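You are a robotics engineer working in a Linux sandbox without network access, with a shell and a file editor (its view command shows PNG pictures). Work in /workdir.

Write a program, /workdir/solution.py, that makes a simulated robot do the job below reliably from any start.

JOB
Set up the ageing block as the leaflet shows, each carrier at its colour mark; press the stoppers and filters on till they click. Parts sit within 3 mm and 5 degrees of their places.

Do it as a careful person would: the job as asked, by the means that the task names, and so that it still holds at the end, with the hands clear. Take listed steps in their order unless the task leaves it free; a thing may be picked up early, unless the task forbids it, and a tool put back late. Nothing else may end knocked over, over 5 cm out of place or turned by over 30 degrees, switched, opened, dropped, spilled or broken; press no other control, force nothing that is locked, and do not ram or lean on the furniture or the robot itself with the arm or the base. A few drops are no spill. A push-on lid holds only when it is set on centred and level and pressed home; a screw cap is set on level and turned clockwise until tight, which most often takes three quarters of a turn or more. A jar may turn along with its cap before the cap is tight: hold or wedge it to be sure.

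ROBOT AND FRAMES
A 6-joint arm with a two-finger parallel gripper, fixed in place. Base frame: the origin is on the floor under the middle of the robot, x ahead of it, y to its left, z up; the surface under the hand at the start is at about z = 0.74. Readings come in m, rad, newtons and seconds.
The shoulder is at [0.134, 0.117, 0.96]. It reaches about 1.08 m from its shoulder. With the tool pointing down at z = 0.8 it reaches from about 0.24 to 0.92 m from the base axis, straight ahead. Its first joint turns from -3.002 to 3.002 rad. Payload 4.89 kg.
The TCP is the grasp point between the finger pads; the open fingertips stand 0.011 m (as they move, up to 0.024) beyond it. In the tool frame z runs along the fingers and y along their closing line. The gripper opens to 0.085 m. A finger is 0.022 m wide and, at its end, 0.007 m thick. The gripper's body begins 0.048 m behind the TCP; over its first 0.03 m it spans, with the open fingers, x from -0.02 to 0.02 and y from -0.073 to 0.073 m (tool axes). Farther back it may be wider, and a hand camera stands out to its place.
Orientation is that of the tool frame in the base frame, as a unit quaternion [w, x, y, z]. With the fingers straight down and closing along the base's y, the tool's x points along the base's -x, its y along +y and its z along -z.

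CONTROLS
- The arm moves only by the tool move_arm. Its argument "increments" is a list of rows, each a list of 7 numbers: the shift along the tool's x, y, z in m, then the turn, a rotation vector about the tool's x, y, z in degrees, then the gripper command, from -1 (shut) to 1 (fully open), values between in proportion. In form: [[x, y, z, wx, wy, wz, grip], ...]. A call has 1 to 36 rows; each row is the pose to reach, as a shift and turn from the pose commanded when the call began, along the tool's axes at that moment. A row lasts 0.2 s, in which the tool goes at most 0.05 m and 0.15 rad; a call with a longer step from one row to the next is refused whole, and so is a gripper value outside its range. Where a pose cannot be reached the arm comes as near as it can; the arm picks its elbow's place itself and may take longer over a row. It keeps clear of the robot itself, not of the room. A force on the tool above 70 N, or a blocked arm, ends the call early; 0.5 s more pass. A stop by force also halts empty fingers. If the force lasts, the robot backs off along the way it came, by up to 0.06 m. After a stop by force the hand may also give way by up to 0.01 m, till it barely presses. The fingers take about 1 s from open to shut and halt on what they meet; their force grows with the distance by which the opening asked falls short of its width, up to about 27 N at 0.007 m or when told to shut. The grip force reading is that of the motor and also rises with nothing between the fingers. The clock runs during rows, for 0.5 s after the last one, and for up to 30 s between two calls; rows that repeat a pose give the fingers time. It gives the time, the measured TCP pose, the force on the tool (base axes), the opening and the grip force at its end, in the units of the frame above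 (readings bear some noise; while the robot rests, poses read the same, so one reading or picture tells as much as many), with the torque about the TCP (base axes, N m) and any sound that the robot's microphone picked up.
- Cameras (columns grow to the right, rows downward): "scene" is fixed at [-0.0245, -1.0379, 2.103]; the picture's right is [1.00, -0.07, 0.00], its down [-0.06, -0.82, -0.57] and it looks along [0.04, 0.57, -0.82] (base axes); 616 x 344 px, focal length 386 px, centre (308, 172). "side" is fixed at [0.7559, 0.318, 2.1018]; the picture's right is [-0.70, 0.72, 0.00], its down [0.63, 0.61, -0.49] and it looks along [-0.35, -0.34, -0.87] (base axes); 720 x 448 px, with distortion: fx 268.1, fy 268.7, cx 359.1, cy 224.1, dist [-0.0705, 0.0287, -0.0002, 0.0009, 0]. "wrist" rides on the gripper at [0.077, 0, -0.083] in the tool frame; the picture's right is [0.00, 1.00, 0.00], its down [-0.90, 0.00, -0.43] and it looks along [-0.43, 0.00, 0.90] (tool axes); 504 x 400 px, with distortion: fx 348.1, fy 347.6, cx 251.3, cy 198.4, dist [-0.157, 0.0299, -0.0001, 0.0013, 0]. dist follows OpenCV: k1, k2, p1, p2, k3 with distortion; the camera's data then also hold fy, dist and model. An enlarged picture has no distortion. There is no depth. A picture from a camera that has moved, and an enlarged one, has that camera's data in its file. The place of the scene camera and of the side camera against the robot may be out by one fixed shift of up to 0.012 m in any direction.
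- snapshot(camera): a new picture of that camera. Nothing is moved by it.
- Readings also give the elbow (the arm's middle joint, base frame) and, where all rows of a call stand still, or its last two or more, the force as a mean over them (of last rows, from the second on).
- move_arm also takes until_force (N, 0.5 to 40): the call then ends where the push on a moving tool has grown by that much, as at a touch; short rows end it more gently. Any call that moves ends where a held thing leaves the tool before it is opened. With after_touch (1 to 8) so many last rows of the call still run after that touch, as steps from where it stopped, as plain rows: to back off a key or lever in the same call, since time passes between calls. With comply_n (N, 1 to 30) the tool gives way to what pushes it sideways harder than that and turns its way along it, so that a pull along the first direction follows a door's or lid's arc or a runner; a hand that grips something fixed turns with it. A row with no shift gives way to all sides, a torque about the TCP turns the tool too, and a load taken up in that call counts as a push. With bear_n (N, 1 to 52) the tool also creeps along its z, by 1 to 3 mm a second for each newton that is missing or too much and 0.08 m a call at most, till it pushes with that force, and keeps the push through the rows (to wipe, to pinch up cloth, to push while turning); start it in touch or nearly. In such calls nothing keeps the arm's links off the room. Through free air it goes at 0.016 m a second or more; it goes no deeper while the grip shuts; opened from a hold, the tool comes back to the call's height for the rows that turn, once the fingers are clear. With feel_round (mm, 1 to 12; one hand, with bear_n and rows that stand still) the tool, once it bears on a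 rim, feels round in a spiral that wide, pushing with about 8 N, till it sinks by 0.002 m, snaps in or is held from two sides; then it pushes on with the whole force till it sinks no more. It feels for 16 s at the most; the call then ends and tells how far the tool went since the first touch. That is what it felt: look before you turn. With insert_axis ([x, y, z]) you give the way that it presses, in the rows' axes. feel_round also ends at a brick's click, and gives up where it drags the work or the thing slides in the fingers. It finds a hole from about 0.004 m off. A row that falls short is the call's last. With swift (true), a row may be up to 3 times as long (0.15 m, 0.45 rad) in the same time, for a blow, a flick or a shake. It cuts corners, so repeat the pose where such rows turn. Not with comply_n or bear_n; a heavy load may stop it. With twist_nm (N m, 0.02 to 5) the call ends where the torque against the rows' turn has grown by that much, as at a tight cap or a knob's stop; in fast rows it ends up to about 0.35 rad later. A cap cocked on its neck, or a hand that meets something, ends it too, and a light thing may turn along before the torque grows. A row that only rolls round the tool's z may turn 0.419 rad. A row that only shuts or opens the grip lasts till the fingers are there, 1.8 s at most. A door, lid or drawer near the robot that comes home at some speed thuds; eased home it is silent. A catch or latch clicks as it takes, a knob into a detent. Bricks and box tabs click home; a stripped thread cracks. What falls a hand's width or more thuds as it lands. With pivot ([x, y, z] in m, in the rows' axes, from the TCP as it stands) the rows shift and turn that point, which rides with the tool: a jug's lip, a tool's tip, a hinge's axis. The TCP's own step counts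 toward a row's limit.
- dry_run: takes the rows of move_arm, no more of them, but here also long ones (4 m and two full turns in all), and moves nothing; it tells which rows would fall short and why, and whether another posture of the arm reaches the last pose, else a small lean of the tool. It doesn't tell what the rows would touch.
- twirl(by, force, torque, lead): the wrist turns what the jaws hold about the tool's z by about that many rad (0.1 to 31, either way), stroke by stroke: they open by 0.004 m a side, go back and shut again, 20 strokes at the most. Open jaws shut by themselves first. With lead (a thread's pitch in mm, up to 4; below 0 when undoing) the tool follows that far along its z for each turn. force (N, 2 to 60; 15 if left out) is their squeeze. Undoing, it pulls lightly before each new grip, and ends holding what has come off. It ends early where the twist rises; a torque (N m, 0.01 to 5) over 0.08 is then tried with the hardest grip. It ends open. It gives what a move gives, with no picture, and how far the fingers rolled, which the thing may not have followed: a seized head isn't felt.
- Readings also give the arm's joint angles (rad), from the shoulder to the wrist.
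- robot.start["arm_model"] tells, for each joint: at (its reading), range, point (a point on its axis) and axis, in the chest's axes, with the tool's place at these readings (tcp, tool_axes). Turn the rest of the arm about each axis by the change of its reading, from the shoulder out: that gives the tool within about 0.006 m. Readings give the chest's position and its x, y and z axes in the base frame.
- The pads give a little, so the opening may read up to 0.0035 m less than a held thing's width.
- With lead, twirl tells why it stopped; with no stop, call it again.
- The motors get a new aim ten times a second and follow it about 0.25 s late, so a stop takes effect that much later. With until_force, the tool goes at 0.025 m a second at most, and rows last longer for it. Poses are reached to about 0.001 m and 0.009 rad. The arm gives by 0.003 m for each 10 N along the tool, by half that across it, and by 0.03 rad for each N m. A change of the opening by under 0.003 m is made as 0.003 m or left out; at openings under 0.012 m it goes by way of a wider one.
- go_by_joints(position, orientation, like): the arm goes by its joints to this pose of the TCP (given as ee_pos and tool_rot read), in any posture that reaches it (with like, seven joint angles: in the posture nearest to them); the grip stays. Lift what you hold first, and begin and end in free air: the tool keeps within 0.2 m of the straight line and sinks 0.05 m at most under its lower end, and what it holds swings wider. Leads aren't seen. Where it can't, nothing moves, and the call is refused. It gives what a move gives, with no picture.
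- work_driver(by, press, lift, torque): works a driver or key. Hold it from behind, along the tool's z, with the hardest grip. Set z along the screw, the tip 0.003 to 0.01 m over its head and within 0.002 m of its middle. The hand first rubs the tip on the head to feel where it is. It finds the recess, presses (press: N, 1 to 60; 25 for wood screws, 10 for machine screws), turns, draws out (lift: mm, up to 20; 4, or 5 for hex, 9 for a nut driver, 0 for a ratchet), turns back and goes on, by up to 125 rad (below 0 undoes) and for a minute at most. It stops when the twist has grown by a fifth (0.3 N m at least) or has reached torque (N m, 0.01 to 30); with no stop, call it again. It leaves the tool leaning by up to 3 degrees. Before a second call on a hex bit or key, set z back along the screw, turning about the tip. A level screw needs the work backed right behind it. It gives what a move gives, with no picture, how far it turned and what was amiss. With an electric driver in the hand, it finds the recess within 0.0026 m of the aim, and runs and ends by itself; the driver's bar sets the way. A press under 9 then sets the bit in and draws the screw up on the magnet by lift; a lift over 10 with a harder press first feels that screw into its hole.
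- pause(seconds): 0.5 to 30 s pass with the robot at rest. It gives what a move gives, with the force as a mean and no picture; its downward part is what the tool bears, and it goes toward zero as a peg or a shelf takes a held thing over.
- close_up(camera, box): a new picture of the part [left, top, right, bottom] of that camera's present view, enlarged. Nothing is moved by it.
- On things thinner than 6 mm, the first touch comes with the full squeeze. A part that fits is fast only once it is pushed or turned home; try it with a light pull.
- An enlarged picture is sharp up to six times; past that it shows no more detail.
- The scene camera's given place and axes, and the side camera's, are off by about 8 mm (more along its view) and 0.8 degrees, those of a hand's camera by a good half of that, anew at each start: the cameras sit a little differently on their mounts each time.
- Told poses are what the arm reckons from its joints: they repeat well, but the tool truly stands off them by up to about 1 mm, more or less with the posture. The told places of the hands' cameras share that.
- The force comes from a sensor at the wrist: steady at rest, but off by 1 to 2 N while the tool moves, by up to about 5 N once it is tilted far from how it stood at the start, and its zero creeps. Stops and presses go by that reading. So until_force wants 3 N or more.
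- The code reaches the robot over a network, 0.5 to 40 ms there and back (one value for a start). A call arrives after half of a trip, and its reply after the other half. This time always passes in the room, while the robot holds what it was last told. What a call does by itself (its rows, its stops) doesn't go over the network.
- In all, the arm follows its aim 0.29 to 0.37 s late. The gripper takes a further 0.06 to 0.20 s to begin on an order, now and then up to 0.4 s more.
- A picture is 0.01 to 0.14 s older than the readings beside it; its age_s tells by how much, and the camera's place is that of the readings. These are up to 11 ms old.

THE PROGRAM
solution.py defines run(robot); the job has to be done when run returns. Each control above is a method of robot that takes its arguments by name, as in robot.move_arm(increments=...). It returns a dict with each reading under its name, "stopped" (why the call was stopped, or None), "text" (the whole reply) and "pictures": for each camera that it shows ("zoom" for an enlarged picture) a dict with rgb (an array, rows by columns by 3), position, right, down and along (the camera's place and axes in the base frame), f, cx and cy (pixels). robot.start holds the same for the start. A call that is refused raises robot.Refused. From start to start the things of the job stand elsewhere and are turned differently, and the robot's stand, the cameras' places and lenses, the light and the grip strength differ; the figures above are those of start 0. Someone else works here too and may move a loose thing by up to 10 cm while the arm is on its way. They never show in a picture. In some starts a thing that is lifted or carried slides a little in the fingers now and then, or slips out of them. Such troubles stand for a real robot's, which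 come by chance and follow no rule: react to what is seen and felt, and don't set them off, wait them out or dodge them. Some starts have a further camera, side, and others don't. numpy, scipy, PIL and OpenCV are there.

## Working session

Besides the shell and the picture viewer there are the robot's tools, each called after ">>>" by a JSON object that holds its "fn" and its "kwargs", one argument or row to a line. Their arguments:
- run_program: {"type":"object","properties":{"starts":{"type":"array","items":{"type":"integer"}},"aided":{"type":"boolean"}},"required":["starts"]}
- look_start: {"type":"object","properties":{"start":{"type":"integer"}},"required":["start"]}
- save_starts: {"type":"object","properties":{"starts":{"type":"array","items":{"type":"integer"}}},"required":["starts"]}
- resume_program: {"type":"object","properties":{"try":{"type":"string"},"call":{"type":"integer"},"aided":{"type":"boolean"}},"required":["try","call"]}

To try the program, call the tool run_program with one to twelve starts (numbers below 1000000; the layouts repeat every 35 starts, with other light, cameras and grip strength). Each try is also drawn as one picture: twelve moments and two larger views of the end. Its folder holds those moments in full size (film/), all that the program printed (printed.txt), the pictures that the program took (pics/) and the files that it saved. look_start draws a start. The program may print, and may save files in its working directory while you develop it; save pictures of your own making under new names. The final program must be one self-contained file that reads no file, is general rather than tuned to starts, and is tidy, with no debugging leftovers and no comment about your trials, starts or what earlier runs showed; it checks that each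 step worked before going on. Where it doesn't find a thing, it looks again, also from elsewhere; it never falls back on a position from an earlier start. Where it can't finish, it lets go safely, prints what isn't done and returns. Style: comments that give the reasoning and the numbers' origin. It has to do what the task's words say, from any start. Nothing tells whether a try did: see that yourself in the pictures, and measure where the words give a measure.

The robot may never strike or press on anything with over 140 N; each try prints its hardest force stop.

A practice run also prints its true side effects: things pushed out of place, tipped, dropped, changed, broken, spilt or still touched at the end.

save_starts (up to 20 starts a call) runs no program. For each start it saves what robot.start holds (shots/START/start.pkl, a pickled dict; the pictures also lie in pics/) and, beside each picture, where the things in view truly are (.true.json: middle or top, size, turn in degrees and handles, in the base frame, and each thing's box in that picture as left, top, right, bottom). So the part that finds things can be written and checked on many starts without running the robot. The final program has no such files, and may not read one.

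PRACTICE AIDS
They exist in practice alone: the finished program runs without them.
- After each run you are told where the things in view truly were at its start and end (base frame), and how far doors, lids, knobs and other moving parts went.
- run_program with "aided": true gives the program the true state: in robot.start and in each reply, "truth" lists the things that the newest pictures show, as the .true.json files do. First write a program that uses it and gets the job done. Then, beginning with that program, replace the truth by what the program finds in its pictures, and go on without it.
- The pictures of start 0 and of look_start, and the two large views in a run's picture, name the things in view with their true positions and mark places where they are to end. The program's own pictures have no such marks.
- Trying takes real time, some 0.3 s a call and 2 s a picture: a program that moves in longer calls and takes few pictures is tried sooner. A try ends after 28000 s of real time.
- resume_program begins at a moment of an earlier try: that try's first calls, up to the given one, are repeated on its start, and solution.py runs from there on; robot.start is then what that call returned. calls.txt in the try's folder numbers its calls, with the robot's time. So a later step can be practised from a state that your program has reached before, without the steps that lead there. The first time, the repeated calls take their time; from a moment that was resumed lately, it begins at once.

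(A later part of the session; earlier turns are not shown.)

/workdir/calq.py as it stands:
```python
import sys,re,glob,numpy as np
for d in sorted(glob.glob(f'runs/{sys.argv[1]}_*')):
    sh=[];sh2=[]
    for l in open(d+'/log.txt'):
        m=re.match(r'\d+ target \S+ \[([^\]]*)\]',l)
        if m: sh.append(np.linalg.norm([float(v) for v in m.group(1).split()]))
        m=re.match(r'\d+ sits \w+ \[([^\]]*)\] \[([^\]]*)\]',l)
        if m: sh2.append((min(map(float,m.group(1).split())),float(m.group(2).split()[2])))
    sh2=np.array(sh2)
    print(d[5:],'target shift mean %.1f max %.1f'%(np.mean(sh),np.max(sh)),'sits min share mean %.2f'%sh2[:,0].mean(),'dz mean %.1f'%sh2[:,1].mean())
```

>>> {"fn": "run_program", "kwargs": {
  "starts": [37,38,41,43,45,48,53,77]
}}

```text
start 37: the program ran to its end; ended at 935 s after 531 calls; force stops 0; side effects: none; picture: runs/036_start37/film.png
truly, at the start (base frame, m): ageing block middle [0.854, -0.159, 0.768], turned 86.0 degrees; ageing tube middle [0.7, -0.067, 0.795], turned -99.0 degrees; specimen carrier middle [0.803, -0.41, 0.823], turned -90.0 degrees; ageing tube middle [0.7, -0.14, 0.795], turned -88.0 degrees; specimen carrier middle [0.803, -0.48, 0.823], turned -90.0 degrees; ageing tube middle [0.749, -0.228, 0.795], turned -24.0 degrees; specimen carrier middle [0.803, -0.34, 0.823], turned -90.0 degrees; dial thermometer middle [0.995, -0.453, 0.749], turned -86.0 degrees; bored stopper middle [0.632, 0.173, 0.754], turned 123.0 degrees; air filter middle [0.759, -0.477, 0.76], turned -57.0 degrees; bored stopper middle [0.64, 0.056, 0.754], turned -94.0 degrees; air filter middle [0.882, -0.338, 0.752], turned 54.0 degrees; bored stopper middle [0.684, -0.227, 0.754],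 turned -177.0 degrees; air filter middle [0.737, -0.335, 0.76], turned -146.0 degrees
truly, at the end (base frame, m): ageing block middle [0.854, -0.159, 0.768], turned 86.0 degrees; ageing tube middle [0.857, -0.121, 0.807], turned -103.0 degrees; specimen carrier middle [0.849, -0.243, 0.831], turned -93.0 degrees; ageing tube middle [0.853, -0.181, 0.807], turned -87.0 degrees; specimen carrier middle [0.853, -0.182, 0.831], turned -94.0 degrees; ageing tube middle [0.849, -0.242, 0.807], turned -24.0 degrees; specimen carrier middle [0.858, -0.121, 0.831], turned -94.0 degrees; dial thermometer middle [0.859, -0.069, 0.795], turned -18.0 degrees; bored stopper middle [0.857, -0.121, 0.862], turned 94.0 degrees; air filter middle [0.858, -0.121, 0.906], turned -32.0 degrees; bored stopper middle [0.849, -0.242, 0.862], turned -112.0 degrees; air filter middle [0.849, -0.243, 0.906], turned 57.0 degrees; bored stopper middle [0.853, -0.181, 0.862], turned -177.0 degrees; air filter middle [0.853, -0.182, 0.906], turned -134.0 degrees
truly, parts that move: brown kit box right lid wing turns from 90 (shut) to 0 (open) degrees: 0 at the start, 0 to 0 on the way, 0 at the end; brown kit box lid turns from 90 (shut) to 0 (open) degrees: 0 at the start, 0 to 0 on the way, 0 at the end; brown kit box lid flap turns from 90 (shut) to 0 (open) degrees: 0 at the start, 0 to 0 on the way, 0 at the end
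All is set up.

start 38: the program ran to its end; ended at 1126 s after 616 calls; force stops 0; side effects: none; picture: runs/036_start38/film.png
truly, at the start (base frame, m): ageing block middle [0.738, -0.254, 0.768], turned -81.0 degrees; ageing tube middle [0.8, 0.043, 0.782], turned -94.0 degrees; specimen carrier middle [0.7, -0.533, 0.823], turned -87.0 degrees; ageing tube middle [0.548, 0.041, 0.795], turned -175.0 degrees; specimen carrier middle [0.704, -0.603, 0.823], turned -87.0 degrees; ageing tube middle [0.518, -0.062, 0.756], turned 90.0 degrees; specimen carrier middle [0.696, -0.464, 0.823], turned -87.0 degrees; dial thermometer middle [0.619, -0.521, 0.757], turned -77.0 degrees; bored stopper middle [0.643, 0.069, 0.762], turned 48.0 degrees; air filter middle [0.593, -0.692, 0.76], turned 174.0 degrees; bored stopper middle [0.602, -0.218, 0.754], turned 26.0 degrees; air filter middle [0.783, -0.693, 0.752], turned 169.0 degrees; bored stopper middle [0.627, -0.002, 0.762], turned 105.0 degrees; air filter middle [0.791, -0.488, 0.752], turned -59.0 degrees; brown kit box right lid wing middle [0.582, 0.277, 0.741], turned to 0.0 degrees (shut 90.0, open 0.0); brown kit box lid flap middle [0.69, 0.177, 0.741], turned to 0.0 degrees (shut 90.0, open 0.0)
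truly, at the end (base frame, m): ageing block middle [0.738, -0.254, 0.768], turned -81.0 degrees; ageing tube middle [0.735, -0.233, 0.807], turned -140.0 degrees; specimen carrier middle [0.728, -0.173, 0.831], turned -81.0 degrees; ageing tube middle [0.727, -0.173, 0.807], turned 172.0 degrees; specimen carrier middle [0.736, -0.233, 0.831], turned -81.0 degrees; ageing tube middle [0.744, -0.292, 0.807], turned 59.0 degrees; specimen carrier middle [0.744, -0.293, 0.831], turned -81.0 degrees; dial thermometer middle [0.752, -0.342, 0.796], turned 53.0 degrees; bored stopper middle [0.727, -0.173, 0.862], turned 28.0 degrees; air filter middle [0.728, -0.173, 0.906], turned -139.0 degrees; bored stopper middle [0.735, -0.233, 0.862], turned 36.0 degrees; air filter middle [0.744, -0.292, 0.906], turned -175.0 degrees; bored stopper middle [0.744, -0.292, 0.862], turned 68.0 degrees; air filter middle [0.736, -0.233, 0.906], turned -42.0 degrees; brown kit box right lid wing middle [0.582, 0.277, 0.741], turned to 0.0 degrees (shut 90.0, open 0.0); brown kit box lid flap middle [0.69, 0.177, 0.741], turned to 0.0 degrees (shut 90.0, open 0.0)
truly, parts that move: brown kit box right lid wing turns from 90 (shut) to 0 (open) degrees: 0 at the start, 0 to 0 on the way, 0 at the end; brown kit box lid flap turns from 90 (shut) to 0 (open) degrees: 0 at the start, 0 to 0 on the way, 0 at the end; brown kit box left lid wing turns from 90 (shut) to 0 (open) degrees: 0 at the start, 0 to 0 on the way, 0 at the end; brown kit box lid turns from 90 (shut) to 0 (open) degrees: 0 at the start, 0 to 0 on the way, 0 at the end
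stopper for bore 1: the stopper is no longer where it was
All is set up.

start 41: the program ran to its end; ended at 945 s after 524 calls; force stops 0; side effects: none; picture: runs/036_start41/film.png
truly, at the start (base frame, m): ageing block middle [0.791, 0.152, 0.768], turned -177.0 degrees; ageing tube middle [0.887, 0.418, 0.795], turned -33.0 degrees; specimen carrier middle [0.797, -0.057, 0.823], turned -99.0 degrees; ageing tube middle [0.774, 0.458, 0.803], turned -113.0 degrees; specimen carrier middle [0.786, -0.126, 0.823], turned -99.0 degrees; ageing tube middle [0.846, 0.303, 0.795], turned -126.0 degrees; specimen carrier middle [0.807, 0.012, 0.823], turned -99.0 degrees; dial thermometer middle [0.649, -0.211, 0.749], turned 34.0 degrees; bored stopper middle [0.665, 0.256, 0.754], turned 8.0 degrees; air filter middle [0.904, -0.062, 0.752], turned -72.0 degrees; bored stopper middle [0.658, 0.402, 0.754], turned 16.0 degrees; air filter middle [0.757, -0.016, 0.76], turned 167.0 degrees; bored stopper middle [0.701, 0.471, 0.762], turned 107.0 degrees; air filter middle [0.666, -0.059, 0.76], turned -9.0 degrees; carrier board middle [0.748, -0.08, 0.759], turned -99.0 degrees
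truly, at the end (base frame, m): ageing block middle [0.791, 0.152, 0.768], turned -177.0 degrees; ageing tube middle [0.754, 0.149, 0.807], turned -50.0 degrees; specimen carrier middle [0.873, 0.155, 0.831], turned 4.0 degrees; ageing tube middle [0.873, 0.156, 0.807], turned -134.0 degrees; specimen carrier middle [0.811, 0.153, 0.831], turned 5.0 degrees; ageing tube middle [0.812, 0.154, 0.807], turned -138.0 degrees; specimen carrier middle [0.754, 0.148, 0.831], turned -177.0 degrees; dial thermometer middle [0.701, 0.146, 0.795], turned -123.0 degrees; bored stopper middle [0.754, 0.149, 0.862], turned -3.0 degrees; air filter middle [0.873, 0.155, 0.906], turned -54.0 degrees; bored stopper middle [0.873, 0.156, 0.862], turned -4.0 degrees; air filter middle [0.811, 0.153, 0.906], turned 178.0 degrees; bored stopper middle [0.812, 0.154, 0.862], turned 70.0 degrees; air filter middle [0.754, 0.148, 0.906], turned 10.0 degrees; carrier board middle [0.748, -0.08, 0.759], turned -99.0 degrees
truly, parts that move: brown kit box right lid wing turns from 90 (shut) to 0 (open) degrees: 0 at the start, 0 to 0 on the way, 0 at the end; brown kit box lid flap turns from 90 (shut) to 0 (open) degrees: 0 at the start, 0 to 0 on the way, 0 at the end
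All is set up.

start 43: the program ran to its end; ended at 961 s after 526 calls; force stops 0; side effects: none; picture: runs/036_start43/film.png
truly, at the start (base frame, m): ageing block middle [0.442, -0.53, 0.768], turned -140.0 degrees; ageing tube middle [0.609, -0.43, 0.795], turned 116.0 degrees; specimen carrier middle [0.246, -0.694, 0.823], turned -135.0 degrees; ageing tube middle [0.535, -0.314, 0.803], turned 66.0 degrees; specimen carrier middle [0.197, -0.744, 0.823], turned -135.0 degrees; ageing tube middle [0.478, -0.203, 0.795], turned 6.0 degrees; specimen carrier middle [0.296, -0.645, 0.823], turned -135.0 degrees; dial thermometer middle [0.301, -0.76, 0.749], turned -7.0 degrees; bored stopper middle [0.602, -0.217, 0.762], turned 140.0 degrees; air filter middle [0.323, -0.851, 0.752], turned -129.0 degrees; bored stopper middle [0.451, -0.337, 0.757], turned -65.0 degrees; air filter middle [0.074, -0.765, 0.751], turned -26.0 degrees; bored stopper middle [0.275, -0.516, 0.754], turned -65.0 degrees; air filter middle [0.369, -0.707, 0.752], turned 95.0 degrees; ageing leaflet middle [0.574, -0.694, 0.873], turned -135.0 degrees; carrier board middle [0.193, -0.684, 0.759], turned -135.0 degrees
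truly, at the end (base frame, m): ageing block middle [0.442, -0.53, 0.768], turned -140.0 degrees; ageing tube middle [0.413, -0.555, 0.807], turned 88.0 degrees; specimen carrier middle [0.505, -0.478, 0.831], turned -140.0 degrees; ageing tube middle [0.505, -0.478, 0.807], turned 50.0 degrees; specimen carrier middle [0.459, -0.517, 0.831], turned -140.0 degrees; ageing tube middle [0.459, -0.517, 0.807], turned -14.0 degrees; specimen carrier middle [0.414, -0.555, 0.831], turned -139.0 degrees; dial thermometer middle [0.374, -0.588, 0.795], turned -92.0 degrees; bored stopper middle [0.459, -0.517, 0.862], turned 112.0 degrees; air filter middle [0.505, -0.478, 0.906], turned -103.0 degrees; bored stopper middle [0.413, -0.555, 0.862], turned -34.0 degrees; air filter middle [0.414, -0.555, 0.906], turned -149.0 degrees; bored stopper middle [0.505, -0.478, 0.862], turned -35.0 degrees; air filter middle [0.459, -0.517, 0.906], turned 105.0 degrees; ageing leaflet middle [0.574, -0.694, 0.873], turned -135.0 degrees; carrier board middle [0.193, -0.684, 0.759], turned -135.0 degrees
truly, parts that move: brown kit box lid turns from 90 (shut) to 0 (open) degrees: 0 at the start, 0 to 0 on the way, 0 at the end; brown kit box lid flap turns from 90 (shut) to 0 (open) degrees: 0 at the start, 0 to 0 on the way, 0 at the end; brown kit box right lid wing turns from 90 (shut) to 0 (open) degrees: 0 at the start, 0 to 0 on the way, 0 at the end
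All is set up.

start 45: the program ran to its end; ended at 1011 s after 542 calls; force stops 0; side effects: none; picture: runs/036_start45/film.png
truly, at the start (base frame, m): ageing block middle [0.731, -0.26, 0.768], turned -176.0 degrees; ageing tube middle [0.766, 0.145, 0.803], turned -88.0 degrees; specimen carrier middle [0.754, -0.475, 0.823], turned -96.0 degrees; ageing tube middle [0.772, -0.119, 0.795], turned 173.0 degrees; specimen carrier middle [0.746, -0.544, 0.823], turned -96.0 degrees; ageing tube middle [0.608, -0.062, 0.795], turned 143.0 degrees; specimen carrier middle [0.761, -0.405, 0.823], turned -96.0 degrees; dial thermometer middle [0.648, -0.55, 0.757], turned -145.0 degrees; bored stopper middle [0.64, -0.151, 0.754], turned -45.0 degrees; air filter middle [0.875, -0.52, 0.752], turned 148.0 degrees; bored stopper middle [0.832, 0.037, 0.756], turned 102.0 degrees; air filter middle [0.682, -0.376, 0.76], turned 116.0 degrees; bored stopper middle [0.711, -0.107, 0.754], turned 27.0 degrees; air filter middle [0.851, -0.4, 0.752], turned 100.0 degrees
truly, at the end (base frame, m): ageing block middle [0.731, -0.26, 0.768], turned -176.0 degrees; ageing tube middle [0.813, -0.254, 0.807], turned -114.0 degrees; specimen carrier middle [0.813, -0.255, 0.831], turned 6.0 degrees; ageing tube middle [0.693, -0.263, 0.807], turned 162.0 degrees; specimen carrier middle [0.753, -0.259, 0.831], turned 5.0 degrees; ageing tube middle [0.753, -0.259, 0.807], turned 133.0 degrees; specimen carrier middle [0.694, -0.263, 0.831], turned -176.0 degrees; dial thermometer middle [0.642, -0.266, 0.796], turned 144.0 degrees; bored stopper middle [0.753, -0.259, 0.862], turned -54.0 degrees; air filter middle [0.694, -0.263, 0.906],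 turned 152.0 degrees; bored stopper middle [0.693, -0.263, 0.862], turned -25.0 degrees; air filter middle [0.753, -0.259, 0.906], turned 126.0 degrees; bored stopper middle [0.813, -0.254, 0.862], turned 16.0 degrees; air filter middle [0.813, -0.255, 0.906], turned 111.0 degrees
truly, parts that move: brown kit box lid flap turns from 90 (shut) to 0 (open) degrees: 0 at the start, 0 to 0 on the way, 0 at the end; brown kit box lid turns from 90 (shut) to 0 (open) degrees: 0 at the start, 0 to 0 on the way, 0 at the end; brown kit box right lid wing turns from 90 (shut) to 0 (open) degrees: 0 at the start, 0 to 0 on the way, 0 at the end
All is set up.

start 48: the program ran to its end; ended at 4539 s after 2280 calls; force stops 0; side effects: none; picture: runs/036_start48/film.png
truly, at the start (base frame, m): ageing block middle [0.433, 0.551, 0.768], turned -174.0 degrees; ageing tube middle [0.169, 0.58, 0.795], turned -86.0 degrees; specimen carrier middle [0.649, 0.394, 0.823], turned -48.0 degrees; ageing tube middle [0.175, 0.785, 0.803], turned -1.0 degrees; specimen carrier middle [0.695, 0.342, 0.823], turned -48.0 degrees; ageing tube middle [0.143, 0.643, 0.795], turned -58.0 degrees; specimen carrier middle [0.602, 0.446, 0.823], turned -48.0 degrees; dial thermometer middle [0.564, 0.305, 0.753], turned 166.0 degrees; bored stopper middle [0.094, 0.717, 0.754], turned 148.0 degrees; air filter middle [0.793, 0.453, 0.752], turned 20.0 degrees; bored stopper middle [0.214, 0.722, 0.762], turned -48.0 degrees; air filter middle [0.445, 0.323, 0.752], turned -104.0 degrees; bored stopper middle [0.246, 0.679, 0.762], turned 143.0 degrees; air filter middle [0.721, 0.476, 0.752], turned -49.0 degrees; tube board middle [0.243, 0.748, 0.759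], turned -48.0 degrees; ageing leaflet middle [0.614, 0.724, 0.873], turned -45.0 degrees
truly, at the end (base frame, m): ageing block middle [0.433, 0.551, 0.768], turned -174.0 degrees; ageing tube middle [0.514, 0.56, 0.807], turned -114.0 degrees; specimen carrier middle [0.514, 0.561, 0.831], turned -2.0 degrees; ageing tube middle [0.455, 0.553, 0.807], turned -39.0 degrees; specimen carrier middle [0.456, 0.553, 0.831], turned 6.0 degrees; ageing tube middle [0.396, 0.548, 0.807], turned -99.0 degrees; specimen carrier middle [0.396, 0.547, 0.831], turned 5.0 degrees; dial thermometer middle [0.344, 0.543, 0.795], turned -143.0 degrees; bored stopper middle [0.514, 0.56, 0.863], turned 101.0 degrees; air filter middle [0.456, 0.553, 0.906], turned 39.0 degrees; bored stopper middle [0.455, 0.553, 0.862], turned -167.0 degrees; air filter middle [0.396, 0.547, 0.906], turned -70.0 degrees; bored stopper middle [0.396, 0.548, 0.862], turned 111.0 degrees; air filter middle [0.721, 0.476, 0.752], turned -49.0 degrees; tube board middle [0.243, 0.748, 0.759], turned -48.0 degrees; ageing leaflet middle [0.614, 0.724, 0.873], turned -45.0 degrees
truly, parts that move: brown kit box right lid wing turns from 90 (shut) to 0 (open) degrees: 0 at the start, 0 to 0 on the way, 0 at the end; brown kit box lid flap turns from 90 (shut) to 0 (open) degrees: 0 at the start, 0 to 0 on the way, 0 at the end; brown kit box right back ear turns from 90 (shut) to 0 (open) degrees: 0 at the start, 0 to 0 on the way, 0 at the end; brown kit box left lid wing turns from 90 (shut) to 0 (open) degrees: 0 at the start, 0 to 0 on the way, 0 at the end; brown kit box lid turns from 90 (shut) to 0 (open) degrees: 0 at the start, 0 to 0 on the way, 0 at the end; brown kit box left back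 ear turns from 90 (shut) to 0 (open) degrees: 0 at the start, 0 to 0 on the way, 0 at the end; brown kit box back wall turns from 90 (shut) to 0 (open) degrees: -0 at the start, -0 to -0 on the way, -0 at the end
thermometer for the small hole: the place for the thermometer can't be made out
thermometer for the small hole: the place for the thermometer can't be made out
thermometer for the small hole: the place for the thermometer can't be made out
thermometer for the small hole: the thermometer didn't come up (stopped in row 2: the held thing left the tool; the commanded pose is now the measured one)
tube for bore 3: the tube didn't come up (stopped in row 2: the held thing left the tool; the commanded pose is now the measured one)
stopper for bore 1: the stopper doesn't go home
stopper for bore 1: the stopper doesn't go home
stopper for bore 1: the stopper doesn't go home
stopper for bore 1: the stopper doesn't go home
stopper for bore 1: the stopper doesn't go home
stopper for bore 3: the carrier's specimens can't be made out
stopper for bore 3: the carrier's specimens can't be made out
stopper for bore 3: the carrier's specimens can't be made out
stopper for bore 3: the carrier's specimens can't be made out
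stopper for bore 3: the carrier's specimens can't be made out
stopper for bore 1: no stopper for it is to be seen
stopper for bore 1: no stopper for it is to be seen
stopper for bore 1: no stopper for it is to be seen
stopper for bore 1: no stopper for it is to be seen
stopper for bore 1: no stopper for it is to be seen
Not done: stopper in bore 1, filter in bore 1

start 53: the program ran to its end; ended at 1141 s after 639 calls; force stops 0; side effects: none; picture: runs/036_start53/film.png
truly, at the start (base frame, m): ageing block middle [0.791, -0.205, 0.768], turned -93.0 degrees; ageing tube middle [0.663, 0.145, 0.795], turned 21.0 degrees; specimen carrier middle [0.807, -0.472, 0.823], turned -90.0 degrees; ageing tube middle [0.643, -0.058, 0.795], turned 6.0 degrees; specimen carrier middle [0.807, -0.542, 0.823], turned -90.0 degrees; ageing tube middle [0.733, 0.136, 0.803], turned 0.0 degrees; specimen carrier middle [0.807, -0.402, 0.823], turned -90.0 degrees; dial thermometer middle [0.638, -0.652, 0.749], turned 151.0 degrees; bored stopper middle [0.677, -0.22, 0.754], turned 157.0 degrees; air filter middle [0.809, -0.707, 0.752], turned 170.0 degrees; bored stopper middle [0.635, -0.005, 0.754], turned -83.0 degrees; air filter middle [0.633, -0.502, 0.752], turned -170.0 degrees; bored stopper middle [0.882, -0.029, 0.756], turned 78.0 degrees; air filter middle [0.876, -0.395, 0.752], turned 54.0 degrees; tube board middle [0.77, 0.062, 0.759], turned -90.0 degrees; brown kit box lid flap middle [0.79, 0.227, 0.741], turned to 0.0 degrees (shut 90.0, open 0.0)
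truly, at the end (base frame, m): ageing block middle [0.791, -0.205, 0.768], turned -93.0 degrees; ageing tube middle [0.793, -0.183, 0.807], turned -7.0 degrees; specimen carrier middle [0.797, -0.124, 0.831], turned -92.0 degrees; ageing tube middle [0.79, -0.243, 0.807], turned -1.0 degrees; specimen carrier middle [0.794, -0.184, 0.831], turned -93.0 degrees; ageing tube middle [0.797, -0.124, 0.807], turned -19.0 degrees; specimen carrier middle [0.79, -0.244, 0.831], turned -92.0 degrees; dial thermometer middle [0.786, -0.294, 0.796], turned 114.0 degrees; bored stopper middle [0.797, -0.124, 0.862], turned 171.0 degrees; air filter middle [0.79, -0.244, 0.906], turned -164.0 degrees; bored stopper middle [0.793, -0.183, 0.862], turned 59.0 degrees; air filter middle [0.797, -0.124, 0.906], turned -136.0 degrees; bored stopper middle [0.79, -0.243, 0.862], turned 40.0 degrees; air filter middle [0.794, -0.184, 0.906], turned 66.0 degrees; tube board middle [0.77, 0.062, 0.759], turned -90.0 degrees; brown kit box lid flap middle [0.79, 0.227, 0.741], turned to 0.0 degrees (shut 90.0, open 0.0)
truly, parts that move: brown kit box lid flap turns from 90 (shut) to 0 (open) degrees: 0 at the start, 0 to 0 on the way, 0 at the end; brown kit box right lid wing turns from 90 (shut) to 0 (open) degrees: 0 at the start, 0 to 0 on the way, 0 at the end; brown kit box lid turns from 90 (shut) to 0 (open) degrees: 0 at the start, 0 to 0 on the way, 0 at the end
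stopper for bore 1: the fingers didn't get hold of the stopper
stopper for bore 3: the stopper doesn't go home
All is set up.

start 77: the program ran to its end; ended at 1120 s after 581 calls; force stops 0; side effects: none; picture: runs/036_start77/film.png
truly, at the start (base frame, m): ageing block middle [0.689, -0.261, 0.768], turned -179.0 degrees; ageing tube middle [0.818, 0.043, 0.756], turned 106.0 degrees; specimen carrier middle [0.721, -0.479, 0.823], turned -90.0 degrees; ageing tube middle [0.892, 0.003, 0.755], turned 94.0 degrees; specimen carrier middle [0.721, -0.549, 0.823], turned -90.0 degrees; ageing tube middle [0.649, -0.018, 0.803], turned -166.0 degrees; specimen carrier middle [0.721, -0.409, 0.823], turned -90.0 degrees; dial thermometer middle [0.567, -0.414, 0.753], turned -118.0 degrees; bored stopper middle [0.644, 0.053, 0.762], turned 95.0 degrees; air filter middle [0.8, -0.397, 0.752], turned -139.0 degrees; bored stopper middle [0.653, -0.144, 0.754], turned -71.0 degrees; air filter middle [0.512, -0.456, 0.751], turned 134.0 degrees; bored stopper middle [0.555, -0.135, 0.754], turned -104.0 degrees; air filter middle [0.592, -0.633, 0.76], turned 40.0 degrees; tube board middle [0.662, 0.065, 0.759], turned -92.0 degrees; brown kit box lid flap middle [0.69, 0.227, 0.741], turned to 0.0 degrees (shut 90.0, open 0.0)
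truly, at the end (base frame, m): ageing block middle [0.689, -0.261, 0.768], turned -179.0 degrees; ageing tube middle [0.711, -0.26, 0.807], turned 68.0 degrees; specimen carrier middle [0.771, -0.259, 0.831], turned 3.0 degrees; ageing tube middle [0.651, -0.262, 0.807], turned 68.0 degrees; specimen carrier middle [0.712, -0.26, 0.831], turned 2.0 degrees; ageing tube middle [0.772, -0.26, 0.807], turned -179.0 degrees; specimen carrier middle [0.651, -0.263, 0.831], turned 2.0 degrees; dial thermometer middle [0.6, -0.262, 0.795], turned 59.0 degrees; bored stopper middle [0.651, -0.262, 0.862], turned 67.0 degrees; air filter middle [0.771, -0.259, 0.906], turned -130.0 degrees; bored stopper middle [0.711, -0.26, 0.862], turned -76.0 degrees; air filter middle [0.651, -0.263, 0.906], turned -32.0 degrees; bored stopper middle [0.772, -0.26, 0.862], turned -97.0 degrees; air filter middle [0.712, -0.26, 0.906], turned 63.0 degrees; tube board middle [0.662, 0.065, 0.759], turned -92.0 degrees; brown kit box lid flap middle [0.69, 0.227, 0.741], turned to 0.0 degrees (shut 90.0, open 0.0)
truly, parts that move: brown kit box lid flap turns from 90 (shut) to 0 (open) degrees: 0 at the start, 0 to 0 on the way, 0 at the end; brown kit box left lid wing turns from 90 (shut) to 0 (open) degrees: 0 at the start, 0 to 0 on the way, 0 at the end
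All is set up.
```

```bash
cd /workdir && ls && wc -l src/* && python3 calq.py 036 && python3 summ.py 036 48 | grep -v doubtful | head -120
```

```text
__pycache__
build.sh
cache
calq.py
dev.py
drv
e.py
edit.py
fitx.py
kin.py
kin0.py
lib0.py
lst.py
lst2.py
margin.py
mem.py
mont.py
o0
o1
pics
plansim.py
ps1.txt
ps2.txt
runs
shots
show.py
solution.py
src
src_ctx6_backup
src_run032
src_run033
src_run034
src_run035
src_run036
start0
summ.py
t.py
t2.py
t44.py
t79.py
t_held.py
t_held2.py
t_hue.py
t_lat.py
t_one.py
t_th.py
t_th2.py
t_th3.py
t_tip.py
t_tip2.py
tcal.py
tcal2.py
tcal3.py
tcal4.py
    88 src/a_head.py
    62 src/b_arm.py
   214 src/c_picture.py
   205 src/d_shapes.py
   167 src/e_world.py
   204 src/f_motion.py
   201 src/g_survey.py
    73 src/h_clutter.py
   191 src/i_grips.py
   319 src/j_find.py
   398 src/k_hands.py
   189 src/l_job.py
  2311 total
036_start37 target shift mean 0.4 max 0.8 sits min share mean 0.72 dz mean -0.1
036_start38 target shift mean 0.4 max 1.0 sits min share mean 0.84 dz mean -0.3
036_start41 target shift mean 0.4 max 0.9 sits min share mean 0.74 dz mean -0.5
036_start43 target shift mean 0.4 max 0.8 sits min share mean 0.76 dz mean -0.0
036_start45 target shift mean 0.3 max 0.9 sits min share mean 0.81 dz mean 0.0
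036_start48 target shift mean 2.9 max 7.1 sits min share mean 0.56 dz mean -0.9
036_start53 target shift mean 0.8 max 3.8 sits min share mean 0.73 dz mean -0.1
036_start77 target shift mean 0.4 max 0.9 sits min share mean 0.83 dz mean -0.3
== runs/036_start48
  277 inspect thermometer 0.3737 [0.566 0.303 0.753] 73.48 0.001732 
  305 held thermometer 0.7384 [5.233 0.896 1.403] [0.243 1.75 0.523] first 0.7384 other 0.7685 [n003] 
  308 target 0.1648 [-2.468 -0.4 0.011] [-2.468 -0.4 ] [n005] 
  318 block [0.438 0.55 0.798] [0.93 0.724] 
  322 held thermometer 0.8164 [-0.564 -1.82 0.314] [ 0.43 -0.911 -0.154] first 0.8164 other 0.8284 [n006] 
  322 target 0.765 [-5.977 -1.203 -0.144] [-5.977 -1.203] [n007] 
  322 TROUBLE the place for the thermometer can't be made out 
  334 set down thermometer [-0.052 0.849 1.448] stopped in row 5: the force on the tool changed by as much as was asked; the commanded pose now lies on 
  359 hover thermometer [0.38] 0.001535 True [n008] 
  373 held thermometer 0.7573 [-1.116 -1.116 1.082] [-1.513 -2.272 -0.116] first 0.7573 other 0.7332 [n010] 
  373 target 0.8227 [-6.55 -1.662 -0.29 ] [-6.55 -1.662] [n011] 
  381 block [0.439 0.551 0.798] [0.992 0.721] 
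  384 target 0.8517 [-6.869 -1.912 -0.38 ] [-6.869 -1.912] [n013] 
  384 TROUBLE the place for the thermometer can't be made out 
  396 set down thermometer [0.132 0.006 1.228] stopped in row 6: the force on the tool changed by as much as was asked; the commanded pose now lies on t
  481 target 0.07489 [ 0.182 0.005 -0.001] [0.182 0.005] [n017] 
  489 block [0.439 0.551 0.797] [0.993 0.768] 
  492 target 0.8579 [-5.915 -1.569 -0.316] [-5.915 -1.569] [n019] 
  492 TROUBLE the place for the thermometer can't be made out 
  505 set down thermometer [-0.051 0.03 0.586] stopped in row 7: the force on the tool changed by as much as was asked; the commanded pose now lies on t
  546 gone thermometer 0.06424 
  546 gone carrier 0.06584 
  546 gone filter 0.404 
  613 hover thermometer [0.341] 0.0008365 True [n020] 
  619 TROUBLE the thermometer didn't come up (stopped in row 2: the held thing left the tool) 
  658 gone carrier 0.06061 
  709 inspect thermometer 0.2028 [0.747 0.11 0.752] 82.61 0.02139 
  737 taken thermometer 0.6515 [1.825 0.111 2.435] [2.211 0.08 3.868] [0.041 0. ] [n023] 
  746 held thermometer 0.9064 [-0.913 -1.905 -3.666] [ 0.014 1.588 -0.07 ] first 0.9064 other 0.9161 [n024] 
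  746 target 0.9826 [-4.344 -1.056 0.019] [-4.344 -1.056] [n025] 
  769 sits thermometer [0.797 0.746] [-3.66 -0.67 -1.263] 2.789 [n026] 
  792 target 0.9726 [-4.238 0.102 -0.065] [-4.238 0.102] [n030] 
  817 sits tube [0.642 0.667] [-2.603 0.155 -0.797] 1.515 [n031] 
  843 target 0.9528 [-4.165 -0.22 0.024] [-4.165 -0.22 ] [n035] 
  866 sits tube [0.472 0.553] [-3.522 -0.352 -1.324] 0.6132 [n036] 
  884 TROUBLE the tube didn't come up (stopped in row 2: the held thing left the tool) 
  918 gone carrier 0.01045 
  974 target 0.8776 [-3.832 -0.854 -0.058] [-3.832 -0.854] [n042] 
  999 sits tube [0.391 0.621] [-2.144 1.026 -0.714] 1.663 [n043] 
  1023 held carrier 0.7126 [ 0.46 -0.613 1.525] [ 0.351 -0.287 -0.431] first 0.7126 other 0.7059 [n046] 
  1051 sits carrier [0.708 0.643] [-1.919 1.423 -1.218] 0.3817 [n048] 
  1075 held carrier 0.7438 [ 0.589 -0.596 2.538] [ 0.275 -0.213 0.153] first 0.7438 other 0.7487 [n052] 
  1075 target 0.9011 [-2.365 -0.07 0.038] [-1.926 -0.61 ] [n053] 
  1101 sits carrier [0.627 0.616] [-2.878 -0.08 -1.14 ] 0.3057 [n054] 
  1125 held carrier 0.8684 [ 2.813 0.837 11.178] [-0.175 -0.541 0.187] first 0.5031 other 0.8684 [n058] 
  1128 target 0.824 [-2.667 -0.05 -0.032] [-3.497 -1.744] [n060] 
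  1147 push 10 5.297 [0.6 0.4 0.8] 0.0076 False 
  1160 sits carrier [0.674 0.623] [-2.727 -1.341 -1.366] 0.3985 [n061] 
  1215 push 30 8.481 [-1. 0.6 3.4] 0.0332 False 
  1221 push 38 0.1814 [-0.6 0. -0.8] 0.0332 False 
  1224 TROUBLE the stopper doesn't go home 
  1238 inspect stopper 0.2786 [0.521 0.56 0.861] 0.8134 0.003138 
  1292 inspect stopper 0.1224 [-0.195 0.653 0.756] 64.3 0.02885 
  1299 inspect stopper 0.506 [0.238 1.133 0.755] 77.91 0.003348 
  1304 inspect stopper 0.3499 [0.236 1.126 0.759] 65.44 0.0108 
  1314 inspect stopper 0.1881 [0.363 0.545 0.81 ] 169.7 0.03594 
  1323 inspect stopper 0.2433 [0.803 0.444 0.754] 20.48 0.01012 
  1339 inspect stopper 0.1387 [0.129 0.417 0.758] 89.53 0.02809 
  1368 held stopper 0.7949 [0.87 0.989 1.041] [ 0.02 1.981 -0.032] first 0.7949 other 0.8077 [n070] 
  1368 target 0.6443 [2.076 4.276 0. ] [0.157 5.699] [n071] 
  1381 held stopper 0.7362 [ 1.372 -0.088 -2.308] [ 0.019 12.277 -0.299] first 0.4421 other 0.7362 [n072] 
  1386 target 0.6174 [ 2.212 -0.19 0. ] [0.293 1.233] [n074] 
  1403 target 0.5939 [ 2.03 -0.477 0. ] [0.111 0.946] [n077] 
  1420 TROUBLE the stopper doesn't go home 
  1427 set down stopper [-0.282 0.504 -1.699] stopped in row 7: the force on the tool changed by as much as was asked; the commanded pose now lies on th
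  1497 inspect stopper 0.1113 [0.426 0.241 0.757] 89.75 0.03056 
  1512 inspect stopper 0.09782 [1.044 0.133 0.754] 77.64 0.03106 
  1520 inspect stopper 0.2967 [0.68 0.115 0.749] 63.28 0.01774 
  1532 inspect stopper 0.1993 [0.37 0.31 0.754] 73.45 0.01994 
  1538 inspect stopper 0.0849 [0.122 0.449 0.761] 98.61 0.02998 
  1546 inspect stopper 0.4552 [0.227 1.119 0.752] 86.63 0.007619 
  1565 inspect stopper 0.2089 [0.95 0.17 0.753] 177.7 0.03923 
  1573 inspect stopper 0.1298 [0.989 0.207 0.752] 84.54 0.007246 
  1581 inspect stopper 0.1798 [0.772 0.191 0.757] 57.24 0.02707 
  1589 inspect stopper 0.1521 [0.998 0.179 0.757] 84.38 0.02684 
  1596 inspect stopper 0.4322 [1.075 0.28 0.751] 89.91 0.009565 
  1605 inspect stopper 0.4136 [0.688 0.539 0.76 ] 101.4 0.0426 
  1612 inspect stopper 0.2291 [0.372 0.528 0.81 ] 1.123 0.001758 
  1646 held stopper 0.6884 [0.239 2.082 0.584] [-0.021 -0.109 -0.001] first 0.6884 other 0.6806 [n081] 
  1646 target 0.6854 [-3.326 2.027 0. ] [-5.245 3.45 ] [n082] 
  1656 held stopper 0.8367 [-0.098 -1.489 -1.343] [-0.005 0.481 0.001] first 0.8367 other 0.8726 [n083] 
  1666 held stopper 0.6778 [0.307 1.862 1.197] [-0.023 -0.39 -0.008] first 0.6778 other 0.697 [n085] 
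  1666 target 0.6952 [-3.322 1.758 0. ] [-5.241 3.181] [n086] 
  1675 held stopper 0.7753 [-0.331 -2.121 -1.953] [ 0.025 0.531 -0.01 ] first 0.7753 other 0.8364 [n087] 
  1684 held stopper 0.6762 [0.418 1.883 1.909] [ 0.021 -0.458 0.007] first 0.6762 other 0.6908 [n089] 
  1684 target 0.7464 [-3.231 1.903 0. ] [-5.15 3.326] [n090] 
  1694 held stopper 0.7748 [-0.316 -1.38 -1.923] [ 0.003 0.305 -0.001] first 0.7748 other 0.8559 [n091] 
  1704 held stopper 0.733 [0.348 1.209 1.618] [-0.003 -0.275 -0.001] first 0.733 other 0.7269 [n093] 
  1704 target 0.7691 [-3.396 1.429 0. ] [-5.315 2.852] [n094] 
  1714 held stopper 0.8107 [-0.213 -1.373 -1.489] [ 0.02 0.401 -0.005] first 0.8107 other 0.8833 [n095] 
  1714 TROUBLE the stopper doesn't go home 
  1722 set down stopper [0.091 0.22 0.983] stopped in row 6: the force on the tool changed by as much as was asked; the commanded pose now lies on the r
  1797 inspect stopper 0.1238 [0.433 0.215 0.762] 85.42 0.03063 
  1808 inspect stopper 0.1625 [-0.095 0.652 0.758] 96.17 0.02659 
  1823 inspect stopper 0.1479 [0.225 0.386 0.763] 73.87 0.02185 
  1835 inspect stopper 0.04832 [0.325 0.351 0.753] 9.745 0.02715 
  1843 inspect stopper 0.212 [0.155 0.416 0.757] 71.33 0.02948 
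  1851 inspect stopper 0.2501 [0.217 1.216 0.755] 73.12 0.02222 
  1867 inspect stopper 0.1445 [0.149 0.419 0.763] 89.57 0.03069 
  1875 inspect stopper 0.4539 [0.242 1.135 0.751] 81.94 0.01073 
  1879 inspect stopper 0.4111 [0.143 1.245 0.755] 68.5 0.0448 
  1888 inspect stopper 0.3072 [0.367 0.529 0.81 ] 168 0.026 
  1897 inspect stopper 0.3333 [0.216 1.102 0.757] 85.06 0.03757 
  1909 inspect stopper 0.2152 [0.769 0.207 0.74 ] 17.71 0.01202 
  1921 inspect stopper 0.3077 [0.232 1.119 0.758] 78.9 0.01164 
  1926 inspect stopper 0.3777 [0.112 1.275 0.756] 95.47 0.03563 
  1939 inspect stopper 0.2616 [0.804 0.454 0.749] 5.146 0.006389 
  1947 inspect stopper 0.3834 [0.595 0.627 0.759] 62.67 0.009582 
  1955 inspect stopper 0.3439 [0.64 0.597 0.757] 72.72 0.02077 
  1962 inspect stopper 0.3927 [0.687 0.539 0.757] 101.4 0.04092 
  1988 held stopper 0.7886 [0.46 0.876 1.25 ] [-0.053 0.187 0.008] first 0.7886 other 0.7909 [n099] 
  1988 target 0.6114 [0.134 4.829 0. ] [-1.785 6.252] [n100] 
  2000 held stopper 0.7105 [ 4.791 0.456 -3.835] [ 0.021 18.593 -0.361] first 0.2712 other 0.7105 [n101] 
  2040 TROUBLE the stopper doesn't go home 
  2048 set down stopper [-0.149 -0.44 0.226] stopped in row 6: the force on the tool changed by as much as was asked; the commanded pose now lies on the
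  2130 inspect stopper 0.127 [0.436 0.214 0.757] 68.49 0.02732 
  2138 inspect stopper 0.1959 [0.46 0.125 0.752] 72.51 0.02888 
  2143 inspect stopper 0 [0.147 0.421 0.758] 89.02 0 
  2147 inspect stopper 0.04545 [0.291 0.347 0.755] 72.07 0.02211 
```

```bash
cd /workdir && cat src/g_survey.py
```

```text
# ---------------------------------------------------------------- maps of level planes

class Chart:
    """A level grid over the bench, onto which pictures are laid."""

    def __init__(self, middle, yaw, size, cell):
        self.cell = cell
        self.shape = tuple(int(length / cell) for length in size)
        self.axes = turn(yaw * UP)
        self.yaw = yaw
        self.corner = np.asarray(middle) * (1, 1, 0) - self.axes[:, :2] @ (np.array(self.shape) * cell / 2)

    def points(self, z, cells=None):
        cells = np.moveaxis(np.indices(self.shape), 0, -1) if cells is None else np.asarray(cells)
        return self.corner + z * UP + self.cell * cells @ self.axes[:, :2].T

    def cells(self, points):
        return (points - self.corner) @ self.axes[:, :2] / self.cell

    def pixels(self, picture, z):
        """Where each cell lies in the picture, by the plane's homography."""
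        plane = np.column_stack([self.cell * self.axes[:, :2], self.corner + z * UP - picture.camera.at])
        across, down, depth = (picture.camera.axes.T @ plane).astype(np.float32)
        i, j = np.arange(self.shape[0], dtype=np.float32)[:, None], np.arange(self.shape[1], dtype=np.float32)
        far = np.maximum(depth[0] * i + depth[1] * j + depth[2], 1e-3)
        return np.stack([(row[0] * i + row[1] * j + row[2]) / far * np.float32(picture.f) + np.float32(middle)
                         for row, middle in zip((across, down), picture.centre)], -1)

    def edges(self, pictures, z):
        """The pictures' mean edge directions, as they would run if they lay at height z."""
        total, count = np.zeros(self.shape, np.complex64), np.zeros(self.shape, np.float32)
        for picture in pictures:
            pixels = self.pixels(picture, z)
            rows, columns = picture.index(pixels)
            i, j = np.nonzero(picture.open[rows, columns][:-1, :-1])
            field = picture.edges(1.2)[rows[i, j], columns[i, j]]
            slope = np.sqrt(field)
            first, second = pixels[i + 1, j] - pixels[i, j], pixels[i, j + 1] - pixels[i, j]
            laid = (slope.real * first[:, 0] + slope.imag * first[:, 1]
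                    + 1j * (slope.real * second[:, 0] + slope.imag * second[:, 1])) ** 2
            # Near views are sharper and count more.
            weight = np.minimum(np.abs(first[:, 0] * second[:, 1] - first[:, 1] * second[:, 0])
                                / (self.cell * 900) ** 2, 1)
            total[i, j] += weight * laid / (np.abs(laid) + 1e-9) * np.abs(field)
            count[i, j] += weight
        return total / np.maximum(count, 0.15)

    def colours(self, pictures, z):
        """The pictures' mean log colour at height z, and which cells they show."""
        total, count = np.zeros((*self.shape, 3), np.float32), np.zeros(self.shape, np.float32)
        for picture in pictures:
            pixels = self.pixels(picture, z)
            shown = picture.open[picture.index(pixels)]
            total += np.log(sample(picture.smooth(), pixels) + 8) * shown[..., None]
            count += shown
        return total / np.maximum(count, 1)[..., None], count > 0

    def peaks(self, field, most):
        cells = np.argwhere((field == ndimage.maximum_filter(field, int(0.025 / self.cell))) & (field > 0))
        return cells[np.argsort(-field[tuple(cells.T)])[:most]]

    def scan(self, field, points, tangents, yaws, most):
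        """The best places of a level outline in a field of edges: (score, point, yaw) for each."""
        spectrum = fft.fft2(field)
        best, best_yaw = np.full(self.shape, -1.0, np.float32), np.zeros(self.shape)
        for yaw in yaws:
            axes = turn((yaw - self.yaw) * UP)
            cells = np.round(points @ axes[:2].T / self.cell).astype(int)
            along = tangents @ axes[:2].T
            stencil = np.zeros(self.shape, np.complex64)
            np.add.at(stencil, tuple(cells.T), -(along[:, 0] + 1j * along[:, 1]) ** 2 / len(points))
            score = fft.ifft2(spectrum * np.conj(fft.fft2(stencil))).real
            best_yaw[score > best] = yaw
            best = np.maximum(best, score)
        return [(best[tuple(cell)], self.points(0, cell), best_yaw[tuple(cell)]) for cell in self.peaks(best + 1, most)]


def scan_fixture(fixture, chart, pictures, yaws=np.radians(np.arange(0, 360, 4))):
    """The likeliest pose of a fixture on the chart, and its score."""
    field = chart.edges(pictures, fixture.top)
    score, at, yaw = chart.scan(field, fixture.points, fixture.tangents, yaws, 1)[0]
    return Pose(at + fixture.top * UP, turn(yaw * UP)), score


def fit_fixture(fixture, pose, pictures, reaches=(0.005, 0.003, 0.0015, 0.001), height=0.001):
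    x, _, shares = fit_outline(lambda x, picture: fixture.outline(pose.nudged(x)),
                               [0.005, 0.005, height, 0, 0, 0.05], pictures, reaches)
    return pose.nudged(x), shares


def bench_chart(world):
    """A chart of all that the arm can reach on both sides of the block."""
    middle = bearing(world.fixtures[BLOCK].at)
    return Chart(SHOULDER + 0.70 * level(middle), middle, (0.9, 1.44), 0.002)


def bench_colour(world, pictures):
    """The usual log colour round the block; it takes the camera's cast and the light out of others."""
    block = world.fixtures[BLOCK]
    chart = Chart(block.at - 0.05 * level(bearing(block.at)), bearing(block.at), (0.3, 0.7), 0.005)
    colour, shown = chart.colours(pictures, BENCH)
    return np.median(colour[shown], 0)


def find_boards(world, pictures):
    """Adds the two boards to the world, by the holes in their racks."""
    chart = bench_chart(world)
    for board in (TUBE_BOARD, CARRIER_BOARD):
        pose, _ = scan_fixture(board, chart, pictures, np.radians(np.arange(0, 360, 3)))
        pose, shares = fit_fixture(board, pose, pictures)
        # A rack looks much the same when turned round; the edge of its board tells the front.
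        (x0, y0, _), (x1, y1, z) = board.boxes[1]
        points, tangents = rectangle(x0, x1, y0, y1, z, 0.005)
        ways = [pose, pose * Pose(np.zeros(3), turn(np.pi * UP))]
        pose = max(ways, key=lambda way: sum(agreement(picture, way(points), tangents @ way.axes.T, 1.5).sum()
                                             for picture in pictures))
        if shares.max() > 0.55:
            world.fixtures[board] = pose


# ---------------------------------------------------------------- first look round

def overlook(arm, yaw, radius, height, lean):
    """A picture from above the bench, with the camera at this radius and height."""
    axes = hand_axes(yaw, lean)
    arm.travel(Pose(SHOULDER * (1, 1, 0) + radius * level(yaw) + height * UP - axes @ LENS, axes))
    return arm.snapshot()


def find_block(arm):
    """Pans along the bench from high up till the block shows."""
    first, best = bearing(arm.pose.at), (None, 0)
    for off in (0, -30, 30, -60, 60, -90, 90, -120, 120):
        yaw = np.clip(first + np.radians(off), -2.0, 2.0)
        picture = overlook(arm, yaw, 0.48, 1.30, 12)
        chart = Chart(SHOULDER + 0.72 * level(yaw), yaw, (0.8, 1.0), 0.0025)
        pose, _ = scan_fixture(BLOCK, chart, [picture])
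        pose, shares = fit_fixture(BLOCK, pose, [picture], height=0.012)
        score = shares[0] * picture.shows(pose(BLOCK.points)).mean()
        best = max(best, (pose, score), key=lambda found: found[1])
        if score > 0.75:
            break
    if best[1] < 0.5:
        raise Trouble("the ageing block is not to be seen")
    return Pose(best[0].at * (1, 1, 0) + BLOCK.top * UP, best[0].axes)


def views_round(arm, block):
    """Tool poses that show the block from all round, from near and far, with the hand kept high."""
    views = [view for view in arm.viewpoints(block.at, span(0.26, 0.46, 0.04), (12, 25, 38, 50))
             if arm.lowest(inverse(view[0].at, view[0].axes)[0][None])[0] > CRUISE]
    wishes = ((-80, 25, 0.26), (-40, 50, 0.46), (-40, 25, 0.26), (0, 25, 0.46), (0, 12, 0.26),
              (0, 50, 0.34), (40, 50, 0.46), (40, 25, 0.26), (80, 25, 0.26), (80, 38, 0.46))
    for yaw, slant, distance in wishes if views else ():
        wanted = hand_axes(bearing(block.at) + np.radians(yaw), slant)
        yield min(views, key=lambda view: angle(view[1], wanted[:, 2]) + 0.4 * angle(view[0].axes[:, 1], wanted[:, 1])
                  + 200 * abs(norm(view[0](LENS) - block.at) - distance))[0]


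def calibrate(arm, block):
    """Finds how the camera truly sits on the hand. Returns the block's pose and the pictures.

    A shift of the camera turns with the hand and one of the block doesn't, so views from many
    sides tell them apart; near and far views tell a shift of the camera from a turn of it."""
    pictures, traced = [], []
    for pose in views_round(arm, block):
        arm.travel(pose)
        picture = arm.close_up(block(grid((-0.13, 0.13), (-0.055, 0.04), (-0.045, 0))), 0.012)
        yaws = np.arctan2(block.axes[1, 0], block.axes[0, 0]) + np.radians(span(-6, 6, 2))
        seen, _ = scan_fixture(BLOCK, Chart(block.at, 0, (0.4, 0.4), 0.0015), [picture], yaws)
        seen, shares = fit_fixture(BLOCK, seen, [picture], height=0.012)
        if shares[0] > 0.5 and norm(seen.at - block.at) < 0.05:
            pictures.append(picture), traced.append(picture.project(seen(BLOCK.points[::8])))
    if len(pictures) < 4:
        raise Trouble("the block can't be made out from near by")

    def seen_as(x, picture):
        """The block's pose as the uncorrected camera would have it, for block step and eye x."""
        return picture.camera * (picture.told * Pose(x[6:9], turn(x[9:]))).inverse() * block.nudged(x[:6])

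    # The mount is off by some 5 mm (more along its view) and half a degree; the block's height is known.
    leeway = np.array([0.02, 0.02, 0.0005, 1e-5, 1e-5, 0.1, 0.005, 0.005, 0.012, 0.01, 0.01, 0.01])
    rough = least_squares(lambda x: np.concatenate(
        [x / leeway] + [(picture.project(seen_as(x, picture)(BLOCK.points[::8])) - pixels).ravel()
                        for picture, pixels in zip(pictures, traced)]), np.zeros(12), x_scale=leeway).x
    fine, _, _ = fit_outline(lambda x, picture: BLOCK.outline(seen_as(rough + x, picture)),
                             leeway, pictures, (0.002, 0.001, 0.001))
    x = rough + fine
    arm.eye = x[6:]
    for picture in pictures:
        picture.mount(arm.eye)
    return block.nudged(x[:6]), pictures


def survey(arm, middle, turned=0.0):
    """Two rows of overlapping pictures of the bench on both sides of the bearing middle."""
    far = [overlook(arm, middle + np.radians(off + turned), 0.66, 1.20, 7) for off in span(-42, 42, 10.5)[::-1]]
    near = [overlook(arm, middle + np.radians(off + turned), 0.44, 1.20, 1) for off in span(-42, 42, 14)]
    return far, near
```

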